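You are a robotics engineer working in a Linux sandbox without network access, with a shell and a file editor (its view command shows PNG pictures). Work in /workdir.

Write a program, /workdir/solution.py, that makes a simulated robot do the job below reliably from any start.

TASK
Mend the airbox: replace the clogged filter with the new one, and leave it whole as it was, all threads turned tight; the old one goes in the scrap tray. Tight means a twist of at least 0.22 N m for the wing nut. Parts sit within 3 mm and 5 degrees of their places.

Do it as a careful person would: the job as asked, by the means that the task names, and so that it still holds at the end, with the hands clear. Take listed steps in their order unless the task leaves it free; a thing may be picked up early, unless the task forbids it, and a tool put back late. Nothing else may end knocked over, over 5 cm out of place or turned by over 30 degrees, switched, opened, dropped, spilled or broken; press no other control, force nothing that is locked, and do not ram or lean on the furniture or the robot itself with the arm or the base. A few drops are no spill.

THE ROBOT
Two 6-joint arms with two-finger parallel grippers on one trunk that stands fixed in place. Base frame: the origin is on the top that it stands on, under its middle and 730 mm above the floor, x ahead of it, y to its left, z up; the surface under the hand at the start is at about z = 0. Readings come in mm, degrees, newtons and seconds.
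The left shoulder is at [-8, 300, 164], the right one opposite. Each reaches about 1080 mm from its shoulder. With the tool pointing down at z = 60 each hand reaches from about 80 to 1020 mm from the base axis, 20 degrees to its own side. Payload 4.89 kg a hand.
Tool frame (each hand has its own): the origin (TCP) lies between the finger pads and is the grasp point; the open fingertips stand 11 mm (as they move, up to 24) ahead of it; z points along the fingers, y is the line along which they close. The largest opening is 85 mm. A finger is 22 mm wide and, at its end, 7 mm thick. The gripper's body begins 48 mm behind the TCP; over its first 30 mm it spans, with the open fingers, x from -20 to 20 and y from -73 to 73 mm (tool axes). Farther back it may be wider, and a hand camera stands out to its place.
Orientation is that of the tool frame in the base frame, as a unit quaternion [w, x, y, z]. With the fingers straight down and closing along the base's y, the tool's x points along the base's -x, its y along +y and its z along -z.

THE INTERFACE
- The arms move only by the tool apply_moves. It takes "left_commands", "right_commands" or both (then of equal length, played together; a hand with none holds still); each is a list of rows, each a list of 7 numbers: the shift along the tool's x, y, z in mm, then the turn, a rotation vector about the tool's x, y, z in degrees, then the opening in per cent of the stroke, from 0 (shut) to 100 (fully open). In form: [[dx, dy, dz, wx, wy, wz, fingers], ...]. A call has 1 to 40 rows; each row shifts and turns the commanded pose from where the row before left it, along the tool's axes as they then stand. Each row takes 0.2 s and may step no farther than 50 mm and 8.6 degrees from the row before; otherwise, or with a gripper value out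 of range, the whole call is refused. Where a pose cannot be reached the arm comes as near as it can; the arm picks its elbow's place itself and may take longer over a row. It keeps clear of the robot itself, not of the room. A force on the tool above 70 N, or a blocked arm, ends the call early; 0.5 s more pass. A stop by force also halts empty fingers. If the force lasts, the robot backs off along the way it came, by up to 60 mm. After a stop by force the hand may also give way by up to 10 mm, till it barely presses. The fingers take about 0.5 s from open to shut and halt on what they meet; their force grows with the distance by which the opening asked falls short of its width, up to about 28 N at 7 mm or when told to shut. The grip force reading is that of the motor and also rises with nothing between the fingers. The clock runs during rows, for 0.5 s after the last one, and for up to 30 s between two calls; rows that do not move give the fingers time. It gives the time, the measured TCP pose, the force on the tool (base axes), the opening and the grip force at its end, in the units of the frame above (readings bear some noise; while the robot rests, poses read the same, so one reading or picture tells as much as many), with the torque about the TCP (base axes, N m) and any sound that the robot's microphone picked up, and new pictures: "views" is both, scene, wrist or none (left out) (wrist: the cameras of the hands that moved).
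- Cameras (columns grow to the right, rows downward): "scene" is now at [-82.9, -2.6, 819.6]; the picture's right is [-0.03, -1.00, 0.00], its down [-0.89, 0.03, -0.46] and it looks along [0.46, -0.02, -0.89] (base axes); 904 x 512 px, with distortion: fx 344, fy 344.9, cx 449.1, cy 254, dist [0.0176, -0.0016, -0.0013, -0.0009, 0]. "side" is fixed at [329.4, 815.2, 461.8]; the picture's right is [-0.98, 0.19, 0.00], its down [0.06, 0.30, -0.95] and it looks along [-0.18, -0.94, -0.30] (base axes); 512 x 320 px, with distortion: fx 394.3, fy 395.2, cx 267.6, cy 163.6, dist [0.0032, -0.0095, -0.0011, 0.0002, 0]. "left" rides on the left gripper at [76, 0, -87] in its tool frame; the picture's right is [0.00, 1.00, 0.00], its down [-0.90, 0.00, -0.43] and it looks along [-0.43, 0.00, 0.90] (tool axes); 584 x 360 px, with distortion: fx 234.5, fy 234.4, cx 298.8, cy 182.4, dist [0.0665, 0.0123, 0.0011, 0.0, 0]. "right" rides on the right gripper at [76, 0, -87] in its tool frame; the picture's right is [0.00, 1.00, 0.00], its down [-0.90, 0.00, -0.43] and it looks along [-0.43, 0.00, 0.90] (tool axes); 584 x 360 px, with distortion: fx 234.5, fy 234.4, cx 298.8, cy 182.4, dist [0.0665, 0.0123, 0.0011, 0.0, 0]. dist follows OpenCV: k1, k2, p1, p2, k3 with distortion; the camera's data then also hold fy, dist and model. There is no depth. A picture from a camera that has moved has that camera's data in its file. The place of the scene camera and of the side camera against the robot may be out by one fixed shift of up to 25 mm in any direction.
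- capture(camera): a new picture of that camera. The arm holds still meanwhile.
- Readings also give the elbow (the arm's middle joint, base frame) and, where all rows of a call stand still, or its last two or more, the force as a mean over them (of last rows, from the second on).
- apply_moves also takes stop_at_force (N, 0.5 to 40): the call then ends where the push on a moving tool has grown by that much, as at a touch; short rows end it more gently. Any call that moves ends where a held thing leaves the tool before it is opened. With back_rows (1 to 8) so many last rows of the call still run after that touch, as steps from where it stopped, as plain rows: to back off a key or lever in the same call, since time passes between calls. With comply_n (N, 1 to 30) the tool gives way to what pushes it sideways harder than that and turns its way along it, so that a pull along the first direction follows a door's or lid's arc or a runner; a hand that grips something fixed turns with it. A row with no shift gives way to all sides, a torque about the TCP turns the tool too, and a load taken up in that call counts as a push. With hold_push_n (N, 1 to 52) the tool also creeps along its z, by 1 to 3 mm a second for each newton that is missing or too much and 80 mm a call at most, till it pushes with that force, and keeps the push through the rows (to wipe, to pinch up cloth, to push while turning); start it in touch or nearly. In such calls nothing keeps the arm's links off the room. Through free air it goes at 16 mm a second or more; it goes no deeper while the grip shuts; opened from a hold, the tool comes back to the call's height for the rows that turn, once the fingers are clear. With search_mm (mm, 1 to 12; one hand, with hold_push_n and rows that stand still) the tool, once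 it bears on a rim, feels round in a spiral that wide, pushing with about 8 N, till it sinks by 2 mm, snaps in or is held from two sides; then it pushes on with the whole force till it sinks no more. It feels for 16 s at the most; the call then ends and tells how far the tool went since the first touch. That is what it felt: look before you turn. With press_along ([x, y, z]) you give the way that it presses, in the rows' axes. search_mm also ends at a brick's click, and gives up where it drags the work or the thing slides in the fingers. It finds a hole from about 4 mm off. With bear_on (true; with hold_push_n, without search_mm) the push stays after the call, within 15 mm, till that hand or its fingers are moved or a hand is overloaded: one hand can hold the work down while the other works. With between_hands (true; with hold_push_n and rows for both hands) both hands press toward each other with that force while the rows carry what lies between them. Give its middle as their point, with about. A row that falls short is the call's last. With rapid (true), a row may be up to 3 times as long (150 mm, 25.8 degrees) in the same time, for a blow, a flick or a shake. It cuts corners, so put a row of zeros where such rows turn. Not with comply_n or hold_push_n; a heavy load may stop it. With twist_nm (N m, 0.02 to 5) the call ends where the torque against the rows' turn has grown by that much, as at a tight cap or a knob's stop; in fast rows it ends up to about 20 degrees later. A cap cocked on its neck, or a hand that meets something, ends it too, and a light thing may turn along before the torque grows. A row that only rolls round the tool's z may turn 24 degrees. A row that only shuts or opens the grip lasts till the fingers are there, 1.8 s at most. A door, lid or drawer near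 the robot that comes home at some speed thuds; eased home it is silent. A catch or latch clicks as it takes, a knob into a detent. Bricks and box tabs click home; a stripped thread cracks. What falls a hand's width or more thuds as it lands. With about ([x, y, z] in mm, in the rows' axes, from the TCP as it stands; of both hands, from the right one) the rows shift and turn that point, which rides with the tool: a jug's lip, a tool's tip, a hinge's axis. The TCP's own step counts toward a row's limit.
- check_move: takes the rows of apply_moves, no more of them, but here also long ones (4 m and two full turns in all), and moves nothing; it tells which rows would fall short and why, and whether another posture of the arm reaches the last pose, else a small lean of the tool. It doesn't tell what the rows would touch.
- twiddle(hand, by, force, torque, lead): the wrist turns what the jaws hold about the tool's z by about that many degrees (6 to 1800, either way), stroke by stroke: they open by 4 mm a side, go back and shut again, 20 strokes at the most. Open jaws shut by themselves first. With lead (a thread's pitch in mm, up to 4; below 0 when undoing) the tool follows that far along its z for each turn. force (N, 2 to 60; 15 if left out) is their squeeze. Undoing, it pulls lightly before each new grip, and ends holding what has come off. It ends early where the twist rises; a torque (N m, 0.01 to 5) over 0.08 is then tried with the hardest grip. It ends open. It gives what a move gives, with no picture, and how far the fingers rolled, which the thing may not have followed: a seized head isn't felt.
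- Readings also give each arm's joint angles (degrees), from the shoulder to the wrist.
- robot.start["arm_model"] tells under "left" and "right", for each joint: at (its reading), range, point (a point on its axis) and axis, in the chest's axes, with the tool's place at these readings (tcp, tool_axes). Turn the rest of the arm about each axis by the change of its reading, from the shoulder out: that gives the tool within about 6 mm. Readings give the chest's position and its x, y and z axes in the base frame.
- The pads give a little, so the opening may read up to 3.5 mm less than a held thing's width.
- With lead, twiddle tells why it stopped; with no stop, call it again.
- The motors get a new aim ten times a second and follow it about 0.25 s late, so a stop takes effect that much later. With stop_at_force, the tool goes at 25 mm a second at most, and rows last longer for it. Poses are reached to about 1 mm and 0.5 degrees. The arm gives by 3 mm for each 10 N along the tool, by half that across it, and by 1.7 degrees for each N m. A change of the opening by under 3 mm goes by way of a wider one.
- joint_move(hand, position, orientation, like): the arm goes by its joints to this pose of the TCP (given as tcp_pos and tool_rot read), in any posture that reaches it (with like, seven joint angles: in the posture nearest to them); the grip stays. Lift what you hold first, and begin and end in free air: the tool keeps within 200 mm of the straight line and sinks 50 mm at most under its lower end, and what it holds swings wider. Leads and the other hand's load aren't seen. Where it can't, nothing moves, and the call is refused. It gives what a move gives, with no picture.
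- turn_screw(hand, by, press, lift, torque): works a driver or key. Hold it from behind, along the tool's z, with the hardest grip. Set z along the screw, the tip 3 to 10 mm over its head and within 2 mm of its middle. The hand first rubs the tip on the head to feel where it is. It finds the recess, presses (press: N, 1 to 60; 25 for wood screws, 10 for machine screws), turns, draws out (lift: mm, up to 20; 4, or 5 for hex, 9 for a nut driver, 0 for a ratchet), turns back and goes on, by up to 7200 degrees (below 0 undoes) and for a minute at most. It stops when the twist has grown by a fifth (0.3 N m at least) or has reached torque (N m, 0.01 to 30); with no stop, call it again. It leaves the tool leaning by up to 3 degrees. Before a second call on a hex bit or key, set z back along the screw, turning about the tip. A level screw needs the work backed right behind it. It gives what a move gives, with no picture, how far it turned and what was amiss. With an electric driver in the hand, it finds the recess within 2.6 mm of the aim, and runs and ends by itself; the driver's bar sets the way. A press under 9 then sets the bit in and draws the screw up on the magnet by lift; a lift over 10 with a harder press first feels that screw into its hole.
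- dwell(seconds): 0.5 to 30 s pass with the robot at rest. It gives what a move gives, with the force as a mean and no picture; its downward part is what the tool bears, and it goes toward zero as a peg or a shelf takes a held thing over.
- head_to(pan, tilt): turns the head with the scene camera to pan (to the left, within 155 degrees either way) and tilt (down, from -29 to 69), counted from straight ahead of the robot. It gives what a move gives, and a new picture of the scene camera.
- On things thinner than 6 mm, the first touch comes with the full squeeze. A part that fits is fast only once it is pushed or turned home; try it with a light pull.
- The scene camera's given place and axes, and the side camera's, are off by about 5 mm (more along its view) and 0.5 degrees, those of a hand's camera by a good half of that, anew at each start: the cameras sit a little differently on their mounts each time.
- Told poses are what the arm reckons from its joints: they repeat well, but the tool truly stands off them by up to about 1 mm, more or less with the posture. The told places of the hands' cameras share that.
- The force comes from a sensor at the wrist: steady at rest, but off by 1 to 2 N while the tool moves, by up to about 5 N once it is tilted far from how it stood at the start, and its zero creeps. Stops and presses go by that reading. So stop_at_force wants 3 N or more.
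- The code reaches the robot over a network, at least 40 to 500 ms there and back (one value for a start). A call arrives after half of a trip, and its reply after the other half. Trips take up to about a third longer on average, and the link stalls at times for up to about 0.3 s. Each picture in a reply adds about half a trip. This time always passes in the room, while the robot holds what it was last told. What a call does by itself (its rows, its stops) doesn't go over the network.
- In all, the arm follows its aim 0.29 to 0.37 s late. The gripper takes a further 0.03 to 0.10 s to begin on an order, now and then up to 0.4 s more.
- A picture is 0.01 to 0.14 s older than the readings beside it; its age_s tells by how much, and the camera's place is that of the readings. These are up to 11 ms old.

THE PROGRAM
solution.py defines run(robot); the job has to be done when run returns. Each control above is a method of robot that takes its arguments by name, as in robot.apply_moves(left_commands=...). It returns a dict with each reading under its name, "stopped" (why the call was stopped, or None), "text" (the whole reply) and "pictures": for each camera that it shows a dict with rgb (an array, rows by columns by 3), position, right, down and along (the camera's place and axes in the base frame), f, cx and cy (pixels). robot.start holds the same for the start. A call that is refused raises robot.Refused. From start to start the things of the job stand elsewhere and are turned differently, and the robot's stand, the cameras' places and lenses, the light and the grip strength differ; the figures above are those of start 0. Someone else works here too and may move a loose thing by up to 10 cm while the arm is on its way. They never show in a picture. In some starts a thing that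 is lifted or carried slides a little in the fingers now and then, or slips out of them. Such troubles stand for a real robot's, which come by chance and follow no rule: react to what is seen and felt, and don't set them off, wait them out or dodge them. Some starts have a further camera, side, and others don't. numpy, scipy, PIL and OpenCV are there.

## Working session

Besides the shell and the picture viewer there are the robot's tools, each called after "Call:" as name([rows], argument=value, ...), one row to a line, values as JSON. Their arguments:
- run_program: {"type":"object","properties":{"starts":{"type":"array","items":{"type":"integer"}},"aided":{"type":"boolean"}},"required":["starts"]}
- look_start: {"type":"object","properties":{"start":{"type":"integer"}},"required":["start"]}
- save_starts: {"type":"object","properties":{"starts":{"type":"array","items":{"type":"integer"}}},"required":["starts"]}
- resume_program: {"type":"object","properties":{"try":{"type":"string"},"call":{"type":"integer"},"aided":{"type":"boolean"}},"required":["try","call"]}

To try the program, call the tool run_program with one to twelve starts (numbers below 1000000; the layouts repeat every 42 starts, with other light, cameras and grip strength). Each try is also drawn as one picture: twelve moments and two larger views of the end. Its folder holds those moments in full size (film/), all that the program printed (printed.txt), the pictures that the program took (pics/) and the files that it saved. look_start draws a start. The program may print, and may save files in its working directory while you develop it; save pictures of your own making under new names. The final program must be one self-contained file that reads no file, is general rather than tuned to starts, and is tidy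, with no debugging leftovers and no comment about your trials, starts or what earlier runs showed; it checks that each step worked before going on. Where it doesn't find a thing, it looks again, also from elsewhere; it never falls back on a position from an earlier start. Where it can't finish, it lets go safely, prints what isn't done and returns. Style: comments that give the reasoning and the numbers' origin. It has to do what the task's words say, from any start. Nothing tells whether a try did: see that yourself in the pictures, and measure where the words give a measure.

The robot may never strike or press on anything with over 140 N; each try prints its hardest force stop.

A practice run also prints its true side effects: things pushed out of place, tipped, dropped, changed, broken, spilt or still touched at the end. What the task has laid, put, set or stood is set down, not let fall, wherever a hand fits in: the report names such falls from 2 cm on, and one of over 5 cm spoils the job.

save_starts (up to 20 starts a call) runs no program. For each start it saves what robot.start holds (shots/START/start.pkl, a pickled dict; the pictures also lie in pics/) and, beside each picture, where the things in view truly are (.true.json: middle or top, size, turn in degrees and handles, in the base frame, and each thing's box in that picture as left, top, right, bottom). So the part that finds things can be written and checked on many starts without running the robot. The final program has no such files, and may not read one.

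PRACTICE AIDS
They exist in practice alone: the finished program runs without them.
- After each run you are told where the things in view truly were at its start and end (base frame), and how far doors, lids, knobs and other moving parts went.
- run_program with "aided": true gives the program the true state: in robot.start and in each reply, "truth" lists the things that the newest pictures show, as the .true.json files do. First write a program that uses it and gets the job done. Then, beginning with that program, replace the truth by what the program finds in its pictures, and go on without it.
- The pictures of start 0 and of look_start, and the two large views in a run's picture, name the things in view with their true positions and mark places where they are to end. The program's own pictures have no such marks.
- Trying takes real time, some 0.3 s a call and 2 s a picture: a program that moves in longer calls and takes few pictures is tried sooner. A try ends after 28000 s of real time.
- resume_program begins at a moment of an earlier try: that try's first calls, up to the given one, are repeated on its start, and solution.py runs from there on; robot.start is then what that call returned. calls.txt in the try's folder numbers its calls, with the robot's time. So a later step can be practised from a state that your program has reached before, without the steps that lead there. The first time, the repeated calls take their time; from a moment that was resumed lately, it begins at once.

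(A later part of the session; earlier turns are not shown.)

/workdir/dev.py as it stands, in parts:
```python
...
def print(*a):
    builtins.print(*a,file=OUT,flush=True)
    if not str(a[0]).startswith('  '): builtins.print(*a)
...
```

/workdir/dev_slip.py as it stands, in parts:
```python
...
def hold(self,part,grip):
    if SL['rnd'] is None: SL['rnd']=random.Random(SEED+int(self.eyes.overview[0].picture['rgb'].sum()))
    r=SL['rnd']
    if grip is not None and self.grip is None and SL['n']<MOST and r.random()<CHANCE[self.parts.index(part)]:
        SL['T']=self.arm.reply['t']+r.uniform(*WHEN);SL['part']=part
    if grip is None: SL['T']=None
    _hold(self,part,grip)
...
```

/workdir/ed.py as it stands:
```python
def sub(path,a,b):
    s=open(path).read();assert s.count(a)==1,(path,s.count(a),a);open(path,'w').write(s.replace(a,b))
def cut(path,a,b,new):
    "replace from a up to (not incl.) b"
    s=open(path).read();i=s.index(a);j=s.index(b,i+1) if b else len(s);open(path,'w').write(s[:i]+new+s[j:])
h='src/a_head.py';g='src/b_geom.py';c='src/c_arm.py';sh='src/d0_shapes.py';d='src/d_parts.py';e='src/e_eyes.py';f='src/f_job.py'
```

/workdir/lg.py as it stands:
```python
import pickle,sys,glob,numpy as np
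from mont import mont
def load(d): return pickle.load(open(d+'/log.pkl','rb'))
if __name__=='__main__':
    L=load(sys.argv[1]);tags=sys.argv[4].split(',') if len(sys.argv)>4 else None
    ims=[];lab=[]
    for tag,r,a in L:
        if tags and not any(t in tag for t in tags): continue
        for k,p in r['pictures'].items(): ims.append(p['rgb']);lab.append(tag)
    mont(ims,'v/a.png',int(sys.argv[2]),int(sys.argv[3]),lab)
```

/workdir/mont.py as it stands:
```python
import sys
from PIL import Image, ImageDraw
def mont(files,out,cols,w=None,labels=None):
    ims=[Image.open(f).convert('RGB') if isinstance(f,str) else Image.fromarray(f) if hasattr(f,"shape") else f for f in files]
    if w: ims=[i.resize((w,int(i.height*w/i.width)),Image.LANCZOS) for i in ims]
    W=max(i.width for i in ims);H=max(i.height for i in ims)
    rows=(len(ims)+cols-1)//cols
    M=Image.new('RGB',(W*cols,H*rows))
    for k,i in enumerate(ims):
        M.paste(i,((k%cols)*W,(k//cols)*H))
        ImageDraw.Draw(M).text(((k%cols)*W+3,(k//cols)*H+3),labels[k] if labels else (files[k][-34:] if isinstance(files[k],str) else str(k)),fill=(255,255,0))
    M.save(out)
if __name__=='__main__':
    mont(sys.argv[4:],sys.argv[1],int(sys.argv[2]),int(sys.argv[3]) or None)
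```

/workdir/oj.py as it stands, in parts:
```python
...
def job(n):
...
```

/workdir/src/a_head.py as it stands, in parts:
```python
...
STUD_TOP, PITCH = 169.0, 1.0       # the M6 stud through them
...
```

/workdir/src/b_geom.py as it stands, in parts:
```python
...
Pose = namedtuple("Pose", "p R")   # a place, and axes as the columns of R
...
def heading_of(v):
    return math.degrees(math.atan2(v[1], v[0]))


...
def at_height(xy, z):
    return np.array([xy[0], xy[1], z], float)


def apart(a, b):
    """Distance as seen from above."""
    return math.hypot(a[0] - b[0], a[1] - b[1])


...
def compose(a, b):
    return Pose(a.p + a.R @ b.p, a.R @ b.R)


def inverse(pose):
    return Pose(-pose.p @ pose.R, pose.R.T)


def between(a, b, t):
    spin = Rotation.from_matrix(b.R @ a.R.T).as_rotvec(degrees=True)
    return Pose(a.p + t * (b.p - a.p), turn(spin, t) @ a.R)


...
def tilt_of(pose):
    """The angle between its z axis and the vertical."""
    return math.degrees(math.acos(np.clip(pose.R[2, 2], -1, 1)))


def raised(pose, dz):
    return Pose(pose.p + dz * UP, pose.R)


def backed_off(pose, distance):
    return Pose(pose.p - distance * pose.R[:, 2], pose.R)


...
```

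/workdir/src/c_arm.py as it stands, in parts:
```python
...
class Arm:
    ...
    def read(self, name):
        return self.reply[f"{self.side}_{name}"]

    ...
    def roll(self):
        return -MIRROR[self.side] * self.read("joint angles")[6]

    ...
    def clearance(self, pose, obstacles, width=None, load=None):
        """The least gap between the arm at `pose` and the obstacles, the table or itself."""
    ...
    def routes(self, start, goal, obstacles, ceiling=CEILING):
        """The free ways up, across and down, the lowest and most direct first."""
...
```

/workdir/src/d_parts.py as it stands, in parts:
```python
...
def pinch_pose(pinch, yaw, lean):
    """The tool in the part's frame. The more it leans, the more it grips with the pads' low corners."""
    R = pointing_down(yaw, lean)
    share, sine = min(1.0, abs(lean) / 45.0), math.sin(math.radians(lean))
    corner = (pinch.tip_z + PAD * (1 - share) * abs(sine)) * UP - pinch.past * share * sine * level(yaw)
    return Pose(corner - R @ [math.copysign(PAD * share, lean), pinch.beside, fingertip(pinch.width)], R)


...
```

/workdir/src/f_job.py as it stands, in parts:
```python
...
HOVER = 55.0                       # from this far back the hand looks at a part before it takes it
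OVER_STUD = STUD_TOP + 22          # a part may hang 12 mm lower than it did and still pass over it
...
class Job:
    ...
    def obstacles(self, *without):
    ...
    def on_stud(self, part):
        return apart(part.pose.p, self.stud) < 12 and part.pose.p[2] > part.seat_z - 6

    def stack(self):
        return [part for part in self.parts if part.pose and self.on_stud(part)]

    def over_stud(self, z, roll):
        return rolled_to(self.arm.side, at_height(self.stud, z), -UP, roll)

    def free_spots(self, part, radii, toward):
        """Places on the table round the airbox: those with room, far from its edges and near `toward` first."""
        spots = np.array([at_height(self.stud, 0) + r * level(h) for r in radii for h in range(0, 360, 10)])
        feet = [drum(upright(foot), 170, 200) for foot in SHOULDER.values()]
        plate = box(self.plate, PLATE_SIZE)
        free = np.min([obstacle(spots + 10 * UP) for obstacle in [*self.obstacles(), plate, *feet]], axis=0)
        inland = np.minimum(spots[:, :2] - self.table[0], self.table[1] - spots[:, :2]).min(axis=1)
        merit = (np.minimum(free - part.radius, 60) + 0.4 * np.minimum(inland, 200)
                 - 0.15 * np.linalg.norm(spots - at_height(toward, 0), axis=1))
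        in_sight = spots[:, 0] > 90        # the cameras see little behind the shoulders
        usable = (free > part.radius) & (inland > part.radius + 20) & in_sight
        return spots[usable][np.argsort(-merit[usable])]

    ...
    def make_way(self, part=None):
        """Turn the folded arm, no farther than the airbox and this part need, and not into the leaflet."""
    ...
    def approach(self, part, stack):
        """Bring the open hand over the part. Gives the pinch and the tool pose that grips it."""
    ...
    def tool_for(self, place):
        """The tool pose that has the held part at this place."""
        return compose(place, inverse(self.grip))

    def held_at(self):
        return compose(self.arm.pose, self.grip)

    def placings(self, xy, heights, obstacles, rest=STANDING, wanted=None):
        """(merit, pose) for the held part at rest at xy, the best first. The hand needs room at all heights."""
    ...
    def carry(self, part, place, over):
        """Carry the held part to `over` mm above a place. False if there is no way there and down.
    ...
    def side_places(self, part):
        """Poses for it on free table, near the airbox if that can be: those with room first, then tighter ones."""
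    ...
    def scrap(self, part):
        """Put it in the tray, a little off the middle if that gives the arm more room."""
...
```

Call:
run_program(starts=[2001,2002,2003,2004,2005,2006,2007,2008,2009,2010,2011,2012])

```text
start 2001: the program ran to its end; ended at 601 s after 317 calls; force stops 0; side effects: none; picture: runs/050_start2001/film.png
truly, at the start (base frame, mm): new filter middle [132.0, -289.0, 33.0], turned 101.0 degrees; airbox cover middle [130.0, -100.0, 121.0], turned -90.0 degrees; wing nut middle [130.0, -100.0, 174.0], turned -90.0 degrees; scrap tray top [140.0, 230.0, 4.0], turned -90.0 degrees; leaflet middle [375.0, 20.0, 133.0], turned -100.0 degrees
truly, at the end (base frame, mm): new filter middle [131.0, -101.0, 111.0], turned 101.0 degrees; airbox cover middle [130.0, -99.0, 121.0], turned -90.0 degrees; wing nut middle [130.0, -100.0, 173.0], turned -100.0 degrees; clogged filter middle [143.0, 231.0, 37.0], turned 30.0 degrees; scrap tray top [140.0, 230.0, 4.0], turned -90.0 degrees; leaflet middle [375.0, 20.0, 133.0], turned -100.0 degrees; scrap tray middle [140.0, 230.0, 15.0], turned -90.0 degrees
The wing nut is tightened to 0.47 N m.
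The airbox is mended.

start 2002: the program ran to its end; ended at 597 s after 317 calls; force stops 0; side effects: none; picture: runs/050_start2002/film.png
truly, at the start (base frame, mm): new filter middle [149.0, 219.0, 33.0], turned 15.0 degrees; airbox cover middle [170.0, 100.0, 121.0], turned 90.0 degrees; wing nut middle [170.0, 100.0, 174.0], turned 90.0 degrees; scrap tray top [160.0, -230.0, 4.0], turned 90.0 degrees
truly, at the end (base frame, mm): new filter middle [170.0, 101.0, 111.0], turned 14.0 degrees; airbox cover middle [169.0, 99.0, 121.0], turned 90.0 degrees; wing nut middle [170.0, 100.0, 173.0], turned 41.0 degrees; clogged filter middle [160.0, -228.0, 37.0], turned -60.0 degrees; scrap tray top [160.0, -230.0, 4.0], turned 90.0 degrees; leaflet middle [-190.0, 73.0, 133.0], turned 92.0 degrees; scrap tray middle [160.0, -230.0, 15.0], turned 90.0 degrees
The wing nut is tightened to 0.42 N m.
The airbox is mended.

start 2003: the program ran to its end; ended at 565 s after 301 calls; force stops 0; side effects: none; picture: runs/050_start2003/film.png
truly, at the start (base frame, mm): new filter middle [127.0, -240.0, 33.0], turned -20.0 degrees; airbox cover middle [130.0, -100.0, 121.0], turned -90.0 degrees; wing nut middle [130.0, -100.0, 174.0], turned -90.0 degrees; scrap tray top [140.0, 230.0, 4.0], turned -90.0 degrees; leaflet middle [421.0, -16.0, 133.0], turned -85.0 degrees
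truly, at the end (base frame, mm): airbox cover middle [130.0, -100.0, 121.0], turned -90.0 degrees; wing nut middle [130.0, -100.0, 173.0], turned 81.0 degrees; clogged filter middle [145.0, 226.0, 37.0], turned 120.0 degrees; scrap tray top [140.0, 230.0, 4.0], turned -90.0 degrees; leaflet middle [421.0, -16.0, 133.0], turned -85.0 degrees; scrap tray middle [140.0, 230.0, 15.0], turned -90.0 degrees
The wing nut is tightened to 0.50 N m.
The airbox is mended.

start 2004: the program ran to its end; ended at 717 s after 311 calls; force stops 0; side effects: none; picture: runs/050_start2004/film.png
truly, at the start (base frame, mm): new filter middle [174.0, -277.0, 33.0], turned -42.0 degrees; airbox cover middle [130.0, -100.0, 121.0], turned -90.0 degrees; wing nut middle [130.0, -100.0, 174.0], turned -90.0 degrees; scrap tray top [140.0, 230.0, 4.0], turned -90.0 degrees; leaflet middle [439.0, 19.0, 133.0], turned -93.0 degrees
truly, at the end (base frame, mm): airbox cover middle [129.0, -101.0, 121.0], turned -90.0 degrees; wing nut middle [130.0, -100.0, 173.0], turned -94.0 degrees; clogged filter middle [136.0, 231.0, 37.0], turned 120.0 degrees; scrap tray top [140.0, 230.0, 4.0], turned -90.0 degrees; leaflet middle [439.0, 19.0, 133.0], turned -93.0 degrees; scrap tray middle [140.0, 230.0, 15.0], turned -90.0 degrees
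The wing nut is tightened to 0.43 N m.
The airbox is mended.

start 2005: the program ran to its end; ended at 555 s after 311 calls; force stops 0; side effects: none; picture: runs/050_start2005/film.png
truly, at the start (base frame, mm): new filter middle [99.0, -253.0, 33.0], turned 10.0 degrees; airbox cover middle [130.0, -100.0, 121.0], turned -90.0 degrees; wing nut middle [130.0, -100.0, 174.0], turned -90.0 degrees; scrap tray top [140.0, 230.0, 4.0], turned -90.0 degrees; leaflet middle [392.0, -106.0, 133.0], turned -92.0 degrees
truly, at the end (base frame, mm): new filter middle [131.0, -100.0, 111.0], turned 11.0 degrees; airbox cover middle [131.0, -100.0, 121.0], turned -90.0 degrees; wing nut middle [130.0, -100.0, 173.0], turned 85.0 degrees; clogged filter middle [142.0, 228.0, 37.0], turned 119.0 degrees; scrap tray top [140.0, 230.0, 4.0], turned -90.0 degrees; leaflet middle [392.0, -106.0, 133.0], turned -92.0 degrees; scrap tray middle [140.0, 230.0, 15.0], turned -90.0 degrees
The wing nut is tightened to 0.42 N m.
The airbox is mended.

start 2006: the program ran to its end; ended at 608 s after 312 calls; force stops 0; side effects: none; picture: runs/050_start2006/film.png
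truly, at the start (base frame, mm): new filter middle [36.0, -183.0, 33.0], turned 83.0 degrees; airbox cover middle [130.0, -100.0, 121.0], turned -90.0 degrees; wing nut middle [130.0, -100.0, 174.0], turned -90.0 degrees; scrap tray top [140.0, 230.0, 4.0], turned -90.0 degrees; leaflet middle [428.0, -197.0, 133.0], turned -100.0 degrees
truly, at the end (base frame, mm): new filter middle [130.0, -100.0, 111.0], turned 82.0 degrees; airbox cover middle [130.0, -100.0, 121.0], turned -90.0 degrees; wing nut middle [130.0, -100.0, 173.0], turned 89.0 degrees; clogged filter middle [142.0, 232.0, 37.0], turned 119.0 degrees; leaflet middle [428.0, -197.0, 133.0], turned -100.0 degrees; scrap tray middle [140.0, 230.0, 15.0], turned -90.0 degrees
The wing nut is tightened to 0.42 N m.
The airbox is mended.

start 2007: the program ran to its end; ended at 626 s after 303 calls; force stops 0; side effects: none; picture: runs/050_start2007/film.png
truly, at the start (base frame, mm): new filter middle [177.0, -212.0, 33.0], turned 63.0 degrees; airbox cover middle [130.0, -100.0, 121.0], turned -90.0 degrees; wing nut middle [130.0, -100.0, 174.0], turned -90.0 degrees; scrap tray top [140.0, 230.0, 4.0], turned -90.0 degrees; leaflet middle [422.0, -41.0, 133.0], turned -81.0 degrees
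truly, at the end (base frame, mm): new filter middle [131.0, -101.0, 111.0], turned 63.0 degrees; airbox cover middle [131.0, -101.0, 121.0], turned -90.0 degrees; wing nut middle [130.0, -100.0, 173.0], turned -96.0 degrees; clogged filter middle [142.0, 230.0, 37.0], turned 119.0 degrees; scrap tray top [140.0, 230.0, 4.0], turned -90.0 degrees; leaflet middle [422.0, -41.0, 133.0], turned -81.0 degrees; scrap tray middle [140.0, 230.0, 15.0], turned -90.0 degrees
The wing nut is tightened to 0.45 N m.
The airbox is mended.

start 2008: the program ran to its end; ended at 571 s after 315 calls; force stops 0; side effects: none; picture: runs/050_start2008/film.png
truly, at the start (base frame, mm): new filter middle [36.0, -231.0, 33.0], turned -33.0 degrees; airbox cover middle [130.0, -100.0, 121.0], turned -90.0 degrees; wing nut middle [130.0, -100.0, 174.0], turned -90.0 degrees; scrap tray top [140.0, 230.0, 4.0], turned -90.0 degrees; leaflet middle [404.0, -41.0, 133.0], turned -87.0 degrees
truly, at the end (base frame, mm): new filter middle [129.0, -101.0, 111.0], turned -30.0 degrees; airbox cover middle [131.0, -101.0, 121.0], turned -90.0 degrees; wing nut middle [130.0, -100.0, 173.0], turned -91.0 degrees; clogged filter middle [139.0, 231.0, 37.0], turned 117.0 degrees; scrap tray top [140.0, 230.0, 4.0], turned -90.0 degrees; leaflet middle [404.0, -41.0, 133.0], turned -87.0 degrees; scrap tray middle [140.0, 230.0, 15.0], turned -90.0 degrees
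The wing nut is tightened to 0.43 N m.
The airbox is mended.

start 2009: the program ran to its end; ended at 596 s after 309 calls; force stops 0; side effects: none; picture: runs/050_start2009/film.png
truly, at the start (base frame, mm): new filter middle [202.0, -297.0, 33.0], turned -72.0 degrees; airbox cover middle [130.0, -100.0, 121.0], turned -90.0 degrees; wing nut middle [130.0, -100.0, 174.0], turned -90.0 degrees; scrap tray top [140.0, 230.0, 4.0], turned -90.0 degrees; leaflet middle [412.0, -86.0, 133.0], turned -71.0 degrees
truly, at the end (base frame, mm): new filter middle [130.0, -101.0, 111.0], turned -72.0 degrees; airbox cover middle [130.0, -100.0, 121.0], turned -90.0 degrees; wing nut middle [130.0, -100.0, 173.0], turned -101.0 degrees; clogged filter middle [143.0, 233.0, 37.0], turned 118.0 degrees; scrap tray top [140.0, 230.0, 4.0], turned -90.0 degrees; leaflet middle [412.0, -86.0, 133.0], turned -71.0 degrees; scrap tray middle [140.0, 230.0, 15.0], turned -90.0 degrees
The wing nut is tightened to 0.46 N m.
The airbox is mended.

start 2010: the program ran to its end; ended at 596 s after 310 calls; force stops 0; side effects: none; picture: runs/050_start2010/film.png
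truly, at the start (base frame, mm): new filter middle [215.0, -242.0, 33.0], turned 121.0 degrees; airbox cover middle [130.0, -100.0, 121.0], turned -90.0 degrees; wing nut middle [130.0, -100.0, 174.0], turned -90.0 degrees; scrap tray top [140.0, 230.0, 4.0], turned -90.0 degrees; leaflet middle [481.0, -72.0, 133.0], turned -102.0 degrees
truly, at the end (base frame, mm): new filter middle [130.0, -101.0, 111.0], turned 127.0 degrees; airbox cover middle [130.0, -100.0, 121.0], turned -90.0 degrees; wing nut middle [130.0, -100.0, 173.0], turned 80.0 degrees; clogged filter middle [142.0, 226.0, 37.0], turned 116.0 degrees; scrap tray top [140.0, 230.0, 4.0], turned -90.0 degrees; leaflet middle [481.0, -72.0, 133.0], turned -102.0 degrees; scrap tray middle [140.0, 230.0, 15.0], turned -90.0 degrees
The wing nut is tightened to 0.52 N m.
The airbox is mended.

start 2011: the program ran to its end; ended at 549 s after 279 calls; force stops 0; side effects: filter new on the floor; picture: runs/050_start2011/film.png
truly, at the start (base frame, mm): new filter middle [506.0, -3.0, 33.0], turned 179.0 degrees; airbox cover middle [370.0, 0.0, 121.0], turned 90.0 degrees; wing nut middle [370.0, 0.0, 174.0], turned 90.0 degrees; scrap tray top [360.0, -330.0, 4.0], turned 90.0 degrees; leaflet middle [173.0, 71.0, 133.0], turned 90.0 degrees; scrap tray middle [360.0, -330.0, 15.0], turned 90.0 degrees
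truly, at the end (base frame, mm): new filter middle [790.0, -115.0, -703.0], turned -22.0 degrees; airbox cover middle [370.0, 190.0, 43.0], turned 90.0 degrees; wing nut middle [342.0, -167.0, 10.0], turned 179.0 degrees; clogged filter middle [360.0, -323.0, 37.0], turned -112.0 degrees; scrap tray top [360.0, -330.0, 4.0], turned 90.0 degrees; scrap tray middle [360.0, -330.0, 15.0], turned 90.0 degrees
cover: it slipped out of the fingers
new filter: it slipped out of the fingers
Stopped: it is nowhere to be seen. Not done: fit the new filter; fit the cover; screw the wing nut on tight

start 2012: the program ran to its end; ended at 591 s after 306 calls; force stops 0; side effects: none; picture: runs/050_start2012/film.png
truly, at the start (base frame, mm): new filter middle [47.0, -278.0, 33.0], turned -138.0 degrees; airbox cover middle [130.0, -100.0, 121.0], turned -90.0 degrees; wing nut middle [130.0, -100.0, 174.0], turned -90.0 degrees; scrap tray top [140.0, 230.0, 4.0], turned -90.0 degrees; leaflet middle [391.0, -26.0, 133.0], turned -79.0 degrees
truly, at the end (base frame, mm): new filter middle [130.0, -100.0, 111.0], turned -134.0 degrees; airbox cover middle [129.0, -100.0, 121.0], turned -90.0 degrees; wing nut middle [130.0, -100.0, 173.0], turned -92.0 degrees; clogged filter middle [146.0, 231.0, 37.0], turned 120.0 degrees; leaflet middle [391.0, -26.0, 133.0], turned -79.0 degrees; scrap tray middle [140.0, 230.0, 15.0], turned -90.0 degrees
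The wing nut is tightened to 0.43 N m.
The airbox is mended.
```

```bash
cd /workdir; ls runs/050_start2011 runs/050_start2011/pics | head -100 | tr '\n' ' '; echo; wc -l runs/050_start2011/calls.txt; grep -n -i "left the\|thud" runs/050_start2011/calls.txt | cut -c1-300; sed -n 170,215p runs/050_start2011/calls.txt | cut -c1-260
```

```text
runs/050_start2011: calls.txt film film.png pics printed.txt solution.py  runs/050_start2011/pics: 000_left.json 000_left.png 000_right.json 000_right.png 000_scene.json 000_scene.png 000_side.json 000_side.png 003_left.json 003_left.png 008_left.json 008_left.png 012_right.json 012_right.png 016_right.json 016_right.png 022_right.json 022_right.png 026_right.json 026_right.png 029_right.json 029_right.png 033_right.json 033_right.png 142_right.json 142_right.png 154_right.json 154_right.png 163_right.json 163_right.png 166_right.json 166_right.png 169_right.json 169_right.png 173_right.json 173_right.png 176_right.json 176_right.png 179_right.json 179_right.png 187_right.json 187_right.png 190_right.json 190_right.png 195_right.json 195_right.png 207_right.json 207_right.png 210_right.json 210_right.png 213_right.json 213_right.png 219_right.json 219_right.png 222_right.json 222_right.png 226_right.json 226_right.png 231_right.json 231_right.png 234_right.json 234_right.png 240_right.json 240_right.png 244_right.json 244_right.png 247_right.json 247_right.png 250_right.json 250_right.png 253_right.json 253_right.png 257_right.json 257_right.png 260_right.json 260_right.png 263_right.json 263_right.png 266_right.json 266_right.png 270_right.json 270_right.png 273_right.json 273_right.png 276_right.json 276_right.png 279_right.json 279_right.png 283_right.json 283_right.png 286_right.json 
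279 runs/050_start2011/calls.txt
170 326.9 s apply_moves
171 327.8 s apply_moves
172 333.2 s apply_moves
173 333.4 s capture
174 334.3 s check_move
175 337.1 s apply_moves
176 337.2 s capture
177 337.8 s check_move
178 346.3 s apply_moves
179 346.5 s capture
180 348.0 s apply_moves
181 352.4 s apply_moves
182 354.2 s apply_moves
183 355.8 s apply_moves
184 356.0 s capture
185 356.5 s check_move
186 364.7 s apply_moves
187 364.9 s capture
188 366.5 s apply_moves
189 367.9 s apply_moves
190 370.4 s apply_moves
191 370.6 s capture
192 372.0 s apply_moves
193 373.8 s apply_moves
194 376.2 s apply_moves
195 376.4 s capture
196 376.9 s check_move
197 378.1 s apply_moves
198 378.2 s capture
199 378.8 s check_move
200 382.4 s apply_moves
201 384.1 s apply_moves
202 384.3 s check_move
203 388.3 s apply_moves
204 388.5 s capture
205 388.9 s check_move
206 396.2 s apply_moves
207 396.4 s capture
208 397.7 s check_move
209 400.9 s apply_moves
210 401.1 s capture
211 401.4 s check_move
212 408.8 s apply_moves
213 409.0 s capture
214 410.1 s check_move
215 413.5 s apply_moves
```

View /workdir/runs/050_start2011/film.png

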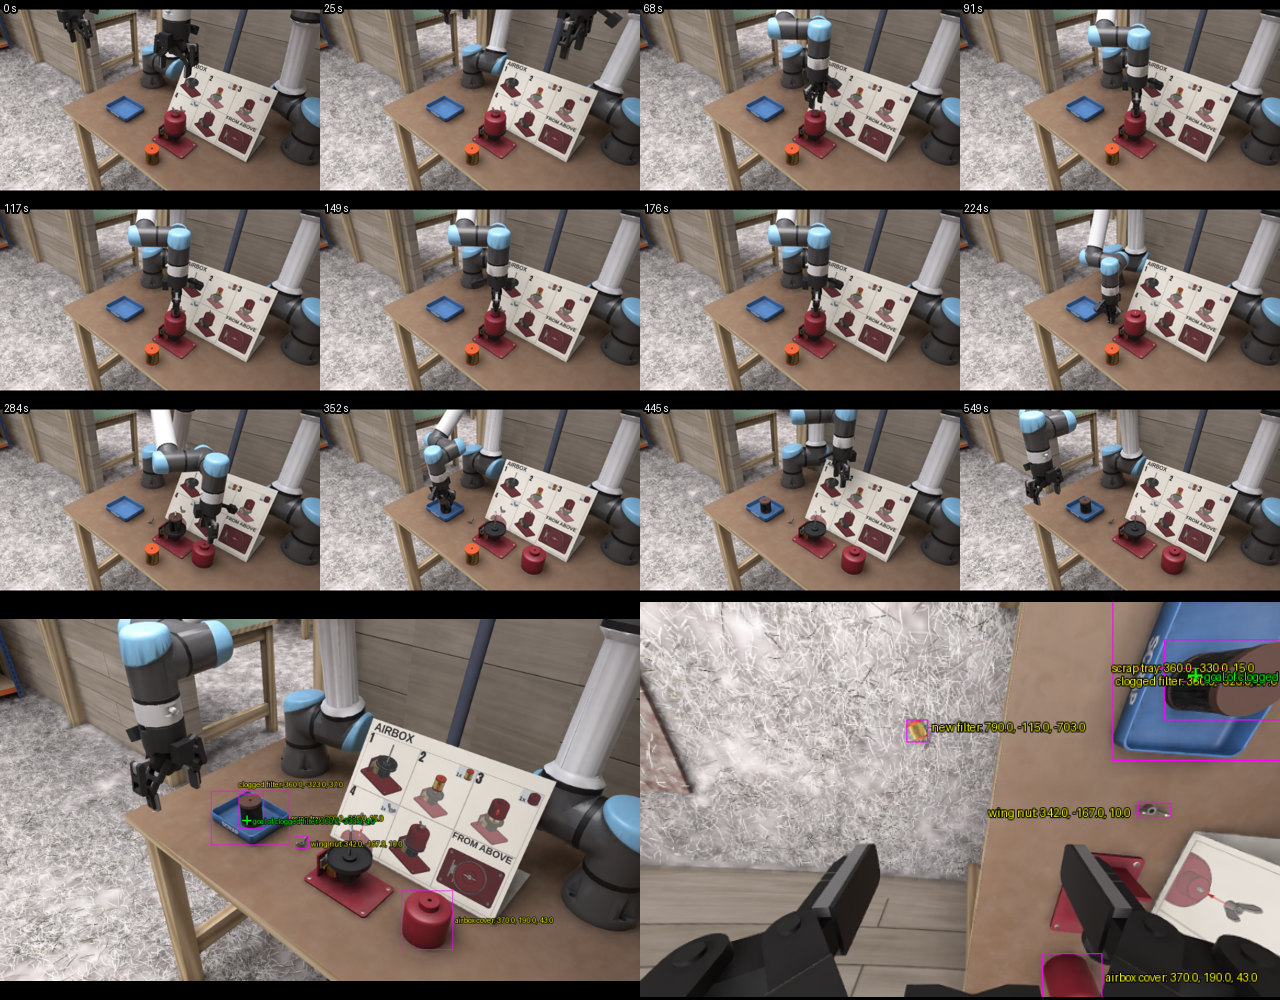

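```bash
cd /workdir && python3 - <<'EOF'
import json,numpy as np,cv2
from mont import mont
ims=[];lab=[]
for n in (210,213,219,222,226,231,234):
    j=json.load(open(f'runs/050_start2011/pics/{n}_right.json'));print(n,np.round(j['position']),np.round(j['along'],2))
    ims.append(cv2.imread(f'runs/050_start2011/pics/{n}_right.png')[...,::-1]);lab.append(str(n))
mont(ims[1:],'v/a.png',3,1500//3,lab[1:])
EOF
```

```text
210 [ 325. -195.  179.] [ 0.43  0.43 -0.79]
213 [ 449. -299.  176.] [-0.57 -0.15 -0.8 ]
219 [ 459. -297.  187.] [-0.57 -0.15 -0.8 ]
222 [440. -40. 197.] [ 0.37  0.21 -0.9 ]
226 [441. -40. 141.] [ 0.37  0.22 -0.9 ]
231 [440. -40. 181.] [ 0.37  0.22 -0.9 ]
234 [435. -37. 185.] [ 0.37  0.22 -0.9 ]
```

View /workdir/v/a.png

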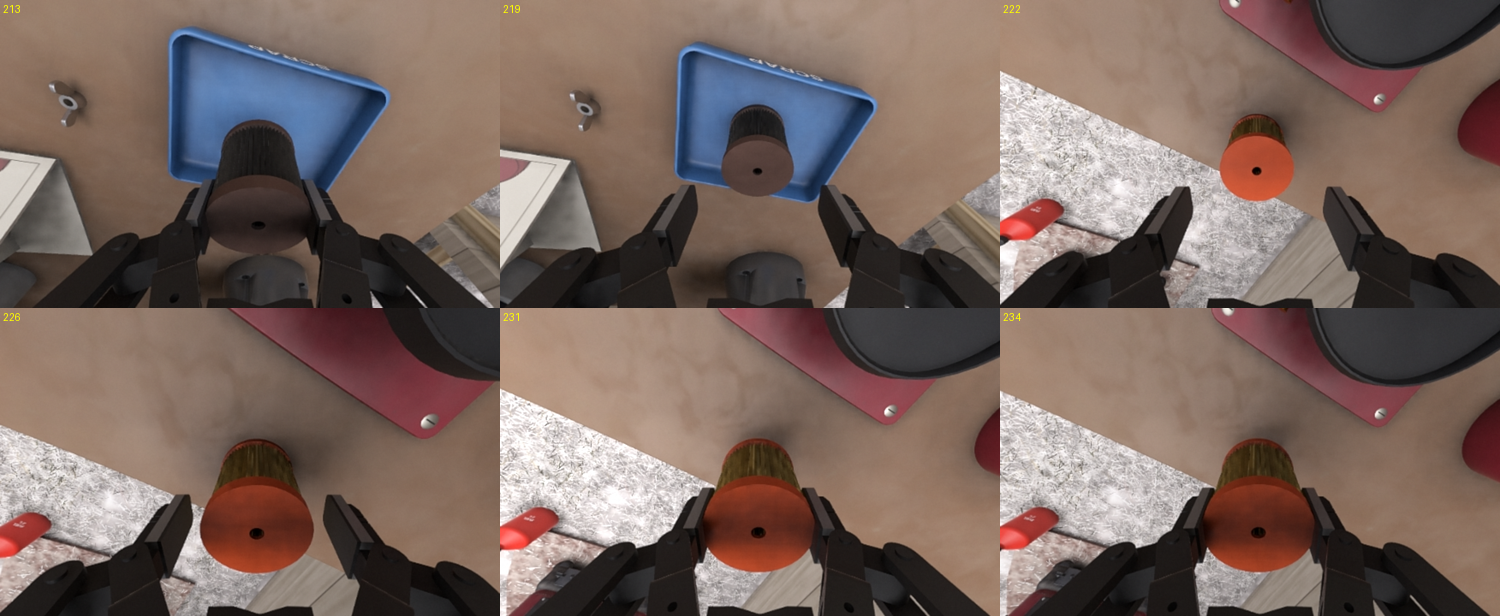

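```bash
cd /workdir && cat oj.py && python3 - <<'EOF'
from vt import *
import json
def pic(n):
    j=json.load(open(f'runs/050_start2011/pics/{n}_right.json'));return j
j=pic(222);print({k:v for k,v in j.items() if k not in('rgb',)})
for u,v in ((0,71),(210,172),(300,213)):
    u*=584/500;v*=584/500
    d=np.array(j['along'])+(u-j['cx'])/j['f']*np.array(j['right'])+(v-j['cy'])/j['f']*np.array(j['down'])
    p=np.array(j['position']);print(p-d*p[2]/d[2])
EOF
```

```text
"offline job: job(side, stud, tray, leaflet, idle_heading)"
import glob,numpy as np,pickle,time
src=''.join(open(p).read() for p in sorted(glob.glob('src/[a-y]*_*.py')))
exec(compile(src,'all','exec'))
np.set_printoptions(precision=1,suppress=True,linewidth=200)
class FakeArm(Arm):
    def __init__(s,side,aim): s.side=side;s.aim=aim;s.opening=85.;s.load=np.zeros((0,4));s.w=85.;s.trail=[]
    pose=property(lambda s:s.aim);width=property(lambda s:s.w);roll=property(lambda s:posture(s.side,s.aim).roll)
    def accepts(s,path): return True
    def follow(s,path,rest=0,**o):
        path=list(path);s.trail+=path
        if path: s.aim=path[-1]
        return True
TABLES={'A':((-70,-700),(630,500)),'B':((-330,-500),(370,700)),'C':((-130,-600),(570,600))}
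def job(n):
    st=pickle.load(open(f'shots/{n}/start.pkl','rb'));import json
    T={}
    for f in glob.glob(f'shots/{n}/pics/*.true.json'):
        d=json.load(open(f))
        for t in (d if isinstance(d,list) else d.get('things',d.get('truth'))): T.setdefault(t['name'],t)
    j=Job.__new__(Job);j.parts=j.nut,j.cover,j.old,j.new=new_parts();j.grip=j.taken_as=None;j.laid_at=[]
    c=lambda k:T[k].get('centre') or T[k]['top']
    j.stud=at_height(c('airbox cover') if 'airbox cover' in T else (130,-100),0);j.cover_yaw=90.
    lay='A' if j.stud[1]<-50 else 'B' if j.stud[1]>50 else 'C'
    j.tray=upright({'A':(140,230),'B':(160,-230),'C':(360,-330)}[lay],0,90)
    j.leaflet=upright(c('leaflet'),0,T['leaflet']['yaw']) if 'leaflet' in T and lay!='B' else None
    j.table=tuple(np.array(x,float) for x in TABLES[lay]);j.stack_up(90.)
    if 'new filter' in T: j.new.pose=upright(c('new filter'))
    side='left' if lay=='A' else 'right';other='right' if lay=='A' else 'left'
    j.arm=FakeArm(side,rolled_to(side,at_height(j.stud,225),-UP,165));j.idle=FakeArm(other,None);j.idle.aim=j.idle.folded(0.)
    j.arms=[j.arm,j.idle];j.limit_backswing();j.make_way();j.lay=lay
    j.regard=lambda part:None;j.has_moved=lambda part:False
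    return j
{'position': [439.7, -39.5, 197.0], 'right': [-0.4954, 0.8686, 0.001], 'down': [0.7844, 0.4469, 0.4302], 'along': [0.3733, 0.2139, -0.9027], 'f': 234.5, 'cx': 298.8, 'cy': 182.4, 'fy': 234.4, 'dist': [0.0665, 0.0123, 0.0011, 0.0, 0], 'model': 'radial', 'age_s': 0.114}
[ 561.51 -235.77    0.  ]
[563.98 -27.96   0.  ]
[562.42  94.63  -0.  ]
```

```bash
cd /workdir && cat > t65.py <<'EOF'
from oj import *
import sys
def sim(n):
    j=job(n);arm=j.arm;out=[]
    def grab(part):
        j.make_way(part);st=j.stack() if j.on_stud(part) else []
        if part is j.nut and j.on_stud(part):
            arm.aim=j.over_stud(191,165);arm.w=12;arm.opening=0;j.hold(part,inverse(pinch_pose(part.pinch,0,0)));arm.aim=raised(arm.aim,32);return
        pinch,tool=j.approach(part,st);arm.aim=tool;arm.w=pinch.width;arm.opening=0
        j.hold(part,compose(inverse(tool),part.pose));foot=j.held_at().p
        arm.aim=raised(arm.aim,max((OVER_STUD if apart(foot,j.stud)<part.radius+10 else 40)-foot[2],15))
    def high(part):
        "where it is when it passes z=120 on the table side"
        P=np.array([compose(t,j.grip).p for t in arm.trail]);P=P[(P[:,2]>100)]
        q=P[np.argmax([apart(p,j.stud) for p in P])];inl=np.minimum(P[:,:2]-j.table[0],j.table[1]-P[:,:2]).min()
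        out.append(f'{part.name[:3]} {q[:2].round().astype(int)} in{inl:.0f}')
    def drop(part,pl):
        arm.aim=j.tool_for(pl);j.hold(part,None);part.pose=pl;arm.w=arm.opening=min(85,arm.w+22);arm.aim=backed_off(arm.aim,HOVER)
    for part in (j.nut,j.cover):
        grab(part);arm.trail=[]
        for pl in j.side_places(part):
            if j.carry(part,pl,35.): high(part);drop(part,pl);break
    grab(j.old);arm.trail=[];j.stand=lambda part,pl:(high(part),drop(part,pl));j.scrap(j.old)
    for part in (j.new,j.cover,j.nut):
        grab(part);arm.trail=[]
        if part is j.nut:
            over=j.over_stud(STUD_TOP,90);seat=compose(Pose(over.p-over.R@j.grip.p,over.R),j.grip);j.carry(part,seat,28.)
        else:
            for _,seat in j.placings(j.stud,(part.seat_z,OVER_STUD),j.obstacles('airbox',*j.stack())):
                if j.carry(part,seat,OVER_STUD-part.seat_z): break
        high(part);drop(part,seat)
    print(n,j.lay,' | '.join(out),flush=True)
for n in map(int,sys.argv[1:]):
    try: sim(n)
    except Exception as e: print(n,'ERR',repr(e))
EOF
(OMP_NUM_THREADS=1 python3 t65.py 17 3 28 0 2 4 6 10 16 21 > o0.txt & OMP_NUM_THREADS=1 python3 t65.py 37 23 39 1 8 9 18 25 27 38 > o1.txt; wait); cat o0.txt o1.txt
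```

```text
17 C win [370 121] in200 | cov [ 370 -146] in200 | clo [492 -44] in78 | new [370 130] in200 | cov [ 370 -146] in200 | win [391 119] in179
3 B win [284 141] in86 | cov [145 -44] in202 | clo [292  56] in78 | new [147 228] in200 | cov [145 -44] in200 | win [170 -21] in200
28 B win [284 141] in86 | cov [145 -44] in202 | clo [292  56] in78 | new [147 228] in200 | cov [145 -44] in200 | win [170 221] in200
0 A win [235 -40] in213 | cov [155  44] in202 | clo [182 188] in214 | new [  69 -180] in139 | cov [155  44] in200 | win [275 151] in200
2 A win [235 -40] in213 | cov [256 -27] in212 | clo [174  22] in206 | new [ 252 -144] in200 | cov [274 -75] in200 | win [160  67] in200
4 A win [235 -40] in213 | cov [ 267 -150] in213 | clo [258 -77] in216 | new [ 177 -366] in200 | cov [ 267 -150] in200 | win [130  70] in200
6 A win [235 -40] in213 | cov [155  44] in202 | clo [182 188] in214 | new [ 243 -165] in200 | cov [155  44] in200 | win [ 235 -161] in200
10 A win [235 -40] in213 | cov [ 372 -295] in217 | clo [153  28] in203 | new [ 243 -165] in200 | cov [ 242 -194] in200 | win [245  99] in200
16 A win [235 -40] in213 | cov [274 -75] in214 | clo [174  22] in206 | new [ 252 -144] in200 | cov [274 -75] in200 | win [130  70] in200
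21 A win [223 -22] in212 | cov [ 372 -295] in200 | clo [153  28] in203 | new [ 153 -228] in200 | cov [ 224 -212] in200 | win [ 94 107] in164
37 C win [265  60] in213 | cov [370 146] in200 | clo [ 393 -128] in177 | new [506  -3] in64 | cov [370 146] in200 | win [249   0] in200
23 B win [284 141] in86 | cov [145 -44] in202 | clo [292  56] in78 | new [ 93 171] in200 | cov [145 -44] in200 | win [289 121] in81
39 B win [284 141] in86 | cov [145 -44] in202 | clo [292  56] in78 | new [170 230] in200 | cov [145 -44] in200 | win [170 -21] in200
1 A win [235 -40] in213 | cov [155  44] in202 | clo [182 188] in212 | new [ 153 -228] in200 | cov [155  44] in200 | win [316 122] in200
8 A win [235 -40] in213 | cov [155  44] in202 | clo [182 188] in215 | new [ 243 -165] in200 | cov [155  44] in200 | win [291  92] in200
9 A win [235 -40] in213 | cov [155  44] in202 | clo [182 188] in216 | new [   8 -152] in78 | cov [155  44] in200 | win [260   9] in200
18 A win [223 -22] in212 | cov [ 352 -286] in200 | clo [153  28] in203 | new [ 153 -228] in200 | cov [ 180 -237] in200 | win [202  97] in200
25 A win [235 -40] in213 | cov [155  44] in202 | clo [182 188] in214 | new [  31 -170] in101 | cov [155  44] in200 | win [255 117] in200
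27 A win [223 -22] in212 | cov [130  46] in200 | clo [230 -16] in212 | new [ 153 -228] in200 | cov [130  46] in200 | win [245  99] in200
38 A win [ 244 -141] in214 | cov [155  44] in202 | clo [182 188] in210 | new [  89 -236] in159 | cov [155  44] in200 | win [ 235 -161] in200
```

```bash
cd /workdir && python3 - <<'EOF'
from ed import *
sub(f,'''        merit = (np.minimum(free - part.radius, 60) + 0.4 * np.minimum(inland, 200)
                 - 0.15''','''        # A dropped part bounces up to 110 mm, and then it may roll.
        merit = (np.minimum(free - part.radius, 60) + np.interp(inland, (0, 140, 200), (0, 170, 200))
                 - 0.15''')
s=open('t65.py').read()
s=s.replace("high(part);drop(part,pl);break","high(part);out[-1]+=f' ->{pl.p[:2].round().astype(int)}';drop(part,pl);break")
open('t65.py','w').write(s)
EOF
(OMP_NUM_THREADS=1 python3 t65.py 17 3 28 0 2 4 6 10 16 21 > o0.txt & OMP_NUM_THREADS=1 python3 t65.py 37 23 39 1 8 9 18 25 27 38 > o1.txt; wait); cat o0.txt o1.txt
```

```text
17 C win [370 121] in200 ->[370 310] | cov [ 370 -146] in200 ->[ 340 -167] | clo [ 435 -113] in135 | new [370 130] in200 | cov [ 370 -146] in200 | win [391 119] in179
3 B win [284 141] in86 ->[275 -82] | cov [145 -44] in202 ->[140 -67] | clo [235 -13] in135 | new [147 228] in200 | cov [145 -44] in200 | win [170 -21] in200
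28 B win [248 193] in122 ->[279 230] | cov [145 -44] in202 ->[140 -67] | clo [235 -13] in135 | new [147 228] in200 | cov [145 -44] in200 | win [170 221] in200
0 A win [235 -40] in213 ->[275 151] | cov [155  44] in202 ->[160  67] | clo [182 188] in214 | new [  69 -180] in139 | cov [155  44] in200 | win [275 151] in200
2 A win [235 -40] in213 ->[160  67] | cov [256 -27] in212 ->[277 -15] | clo [174  22] in206 | new [ 252 -144] in200 | cov [274 -75] in200 | win [160  67] in200
4 A win [235 -40] in213 ->[130  70] | cov [ 267 -150] in213 ->[ 276 -222] | clo [258 -77] in216 | new [ 177 -366] in200 | cov [ 267 -150] in200 | win [130  70] in200
6 A win [235 -40] in213 ->[ 291 -235] | cov [155  44] in202 ->[160  67] | clo [182 188] in214 | new [ 243 -165] in200 | cov [155  44] in200 | win [ 235 -161] in200
10 A win [235 -40] in213 ->[245  99] | cov [ 372 -295] in217 ->[ 329 -337] | clo [153  28] in203 | new [ 243 -165] in200 | cov [ 242 -194] in200 | win [245  99] in200
16 A win [235 -40] in213 ->[130  70] | cov [274 -75] in214 ->[290 -42] | clo [174  22] in206 | new [ 252 -144] in200 | cov [274 -75] in200 | win [130  70] in200
21 A win [223 -22] in212 ->[ 94 107] | cov [ 372 -295] in200 ->[ 329 -337] | clo [153  28] in203 | new [ 153 -228] in200 | cov [ 224 -212] in200 | win [ 94 107] in164
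37 C win [265  60] in213 ->[223  85] | cov [370 146] in200 ->[370 190] | clo [ 393 -128] in177 | new [506  -3] in64 | cov [370 146] in200 | win [249   0] in200
23 B win [248 193] in122 ->[279 230] | cov [145 -44] in202 ->[140 -67] | clo [235 -13] in135 | new [ 93 171] in200 | cov [145 -44] in200 | win [279 230] in73
39 B win [248 193] in122 ->[275 -82] | cov [145 -44] in202 ->[140 -67] | clo [235 -13] in135 | new [170 230] in200 | cov [145 -44] in200 | win [170 -21] in200
1 A win [235 -40] in213 ->[316 122] | cov [155  44] in202 ->[160  67] | clo [182 188] in212 | new [ 153 -228] in200 | cov [155  44] in200 | win [316 122] in200
8 A win [235 -40] in213 ->[291  92] | cov [155  44] in202 ->[160  67] | clo [182 188] in215 | new [ 243 -165] in200 | cov [155  44] in200 | win [291  92] in200
9 A win [235 -40] in213 ->[260   9] | cov [155  44] in202 ->[160  67] | clo [182 188] in216 | new [   8 -152] in78 | cov [155  44] in200 | win [260   9] in200
18 A win [223 -22] in212 ->[202  97] | cov [ 352 -286] in200 ->[ 352 -286] | clo [153  28] in203 | new [ 153 -228] in200 | cov [ 180 -237] in200 | win [202  97] in200
25 A win [235 -40] in213 ->[255 117] | cov [155  44] in202 ->[160  67] | clo [182 188] in214 | new [  31 -170] in101 | cov [155  44] in200 | win [255 117] in200
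27 A win [223 -22] in212 ->[245  99] | cov [130  46] in200 ->[130  70] | clo [230 -16] in212 | new [ 153 -228] in200 | cov [130  46] in200 | win [245  99] in200
38 A win [ 244 -141] in214 ->[ 260 -209] | cov [155  44] in202 ->[160  67] | clo [182 188] in210 | new [  89 -236] in159 | cov [155  44] in200 | win [ 235 -161] in200
```

```bash
cd /workdir && cat > t66.py <<'EOF'
import sys
s=open('t65.py').read().replace("for n in map(int","for n in [] and map(int");exec(s)
_c=Job.carry
def carry(self,part,place,over):
    if part is self.new:
        arm,goal,obstacles=self.arm,raised(place,over),self.obstacles()
        low,high=sorted((arm.aim,self.tool_for(goal)),key=lambda t:t.p[2]);lead=at_height(high.R@self.grip.p,0)
        print('low',low.p,heading_of(low.R[:,0]),tilt_of(low),'high',high.p,heading_of(high.R[:,0]),arm.clearance(low,obstacles))
        for spot in self.free_spots(part,[part.radius+102],low.p):
            foot,top=(Pose(at_height(spot,z)-lead,high.R) for z in (low.p[2]+5,high.p[2]))
            print(spot,[round(arm.clearance(t,obstacles)) for t in (foot,between(foot,top,.5),top)],any(arm.routes(low,foot,obstacles,foot.p[2]+30)))
    return _c(self,part,place,over)
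Job.carry=carry
for n in map(int,sys.argv[1:]): sim(n)
EOF
OMP_NUM_THREADS=1 python3 t66.py 37 9 25
```

```text
low [506.   -3.   95.6] -150.0 180.0 high [370.    0.  246.6] -150.0 50.22514641419322
[242.  -22.6   0. ] [52, 37, 18] True
[240.   0.   0.] [50, 48, 30] False
[247.8 -44.5   0. ] [54, 27, 7] True
[257.4 -65.    0. ] [47, 19, -1] True
[ 370. -130.    0.] [30, 60, 39] True
[ 347.4 -128.     0. ] [29, 45, 21] True
[242.   22.6   0. ] [35, 55, 43] False
[ 325.5 -122.2    0. ] [27, 30, 7] True
[ 392.6 -128.     0. ] [27, 59, 59] True
[270.4 -83.6   0. ] [37, 15, -6] True
[325.5 122.2   0. ] [8, 35, 55] False
[286.4  99.6   0. ] [35, 53, 53] False
[ 305.  -112.6    0. ] [26, 20, -3] True
[286.4 -99.6   0. ] [29, 15, -7] True
[305.  112.6   0. ] [27, 46, 54] False
[414.5 122.2   0. ] [-1, 35, 66] False
[ 414.5 -122.2    0. ] [22, 56, 80] True
[270.4  83.6   0. ] [27, 52, 52] False
[247.8  44.5   0. ] [27, 53, 53] False
[435.  112.6   0. ] [19, 46, 70] True
[ 435.  -112.6    0. ] [22, 56, 101] True
[500.   0.   0.] [46, 66, 95] True
[453.6 -99.6   0. ] [29, 59, 102] True
[498.  -22.6   0. ] [52, 66, 99] True
[492.2 -44.5   0. ] [49, 67, 103] True
[469.6 -83.6   0. ] [40, 65, 102] True
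[482.6 -65.    0. ] [46, 66, 102] True
[498.   22.6   0. ] [35, 66, 91] True
[453.6  99.6   0. ] [35, 62, 74] True
[492.2  44.5   0. ] [27, 67, 86] True
[482.6  65.    0. ] [24, 66, 82] True
[469.6  83.6   0. ] [27, 66, 78] True
37 C win [265  60] in213 ->[223  85] | cov [370 146] in200 ->[370 190] | clo [ 393 -128] in177 | new [506  -3] in64 | cov [370 146] in200 | win [249   0] in200
low [   8.  -152.7   97.5] 90.0 167.99999999999997 high [ 130.  -100.7  248.5] 90.0 33.01801655587258
[ 252.2 -144.5    0. ] [33, 33, 31] False
[ 258.  -122.6    0. ] [33, 33, 33] False
[ 260. -100.    0.] [33, 33, 33] False
[258.  -77.4   0. ] [33, 33, 33] False
[ 242.6 -165.     0. ] [18, 13, 10] False
[ 152.6 -228.     0. ] [-70, -82, -92] False
[ 229.6 -183.6    0. ] [-5, -9, -12] False
[ 130. -230.    0.] [-62, -75, -87] False
[ 174.5 -222.2    0. ] [-64, -73, -78] False
[252.2 -55.5   0. ] [33, 33, 33] False
[ 213.6 -199.6    0. ] [-27, -32, -35] False
[ 195.  -212.6    0. ] [-48, -54, -57] False
[213.6  -0.4   0. ] [13, 33, 33] False
[242.6 -35.    0. ] [27, 33, 33] False
9 A win [235 -40] in213 ->[260   9] | cov [155  44] in202 ->[160  67] | clo [182 188] in216 | new [   8 -152] in78 | cov [155  44] in200 | win [260   9] in200
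low [  30.8 -170.7   97.5] 75.0 167.99999999999997 high [ 129.8 -100.7  248.5] 75.0 33.01801655587258
[ 152.6 -228.     0. ] [-64, -77, -89] False
[ 130. -230.    0.] [-51, -63, -75] False
[ 174.5 -222.2    0. ] [-64, -75, -84] False
[ 229.6 -183.6    0. ] [-11, -17, -21] False
[242.6 -35.    0. ] [33, 33, 33] False
[ 213.6 -199.6    0. ] [-33, -39, -43] False
[229.6 -16.4   0. ] [30, 33, 33] False
[ 195.  -212.6    0. ] [-52, -59, -65] False
[ 242.6 -165.     0. ] [11, 6, 2] False
[252.2 -55.5   0. ] [31, 33, 33] False
[213.6  -0.4   0. ] [8, 33, 33] False
[258.  -77.4   0. ] [23, 33, 33] False
25 A win [235 -40] in213 ->[255 117] | cov [155  44] in202 ->[160  67] | clo [182 188] in214 | new [  31 -170] in101 | cov [155  44] in200 | win [255 117] in200
```

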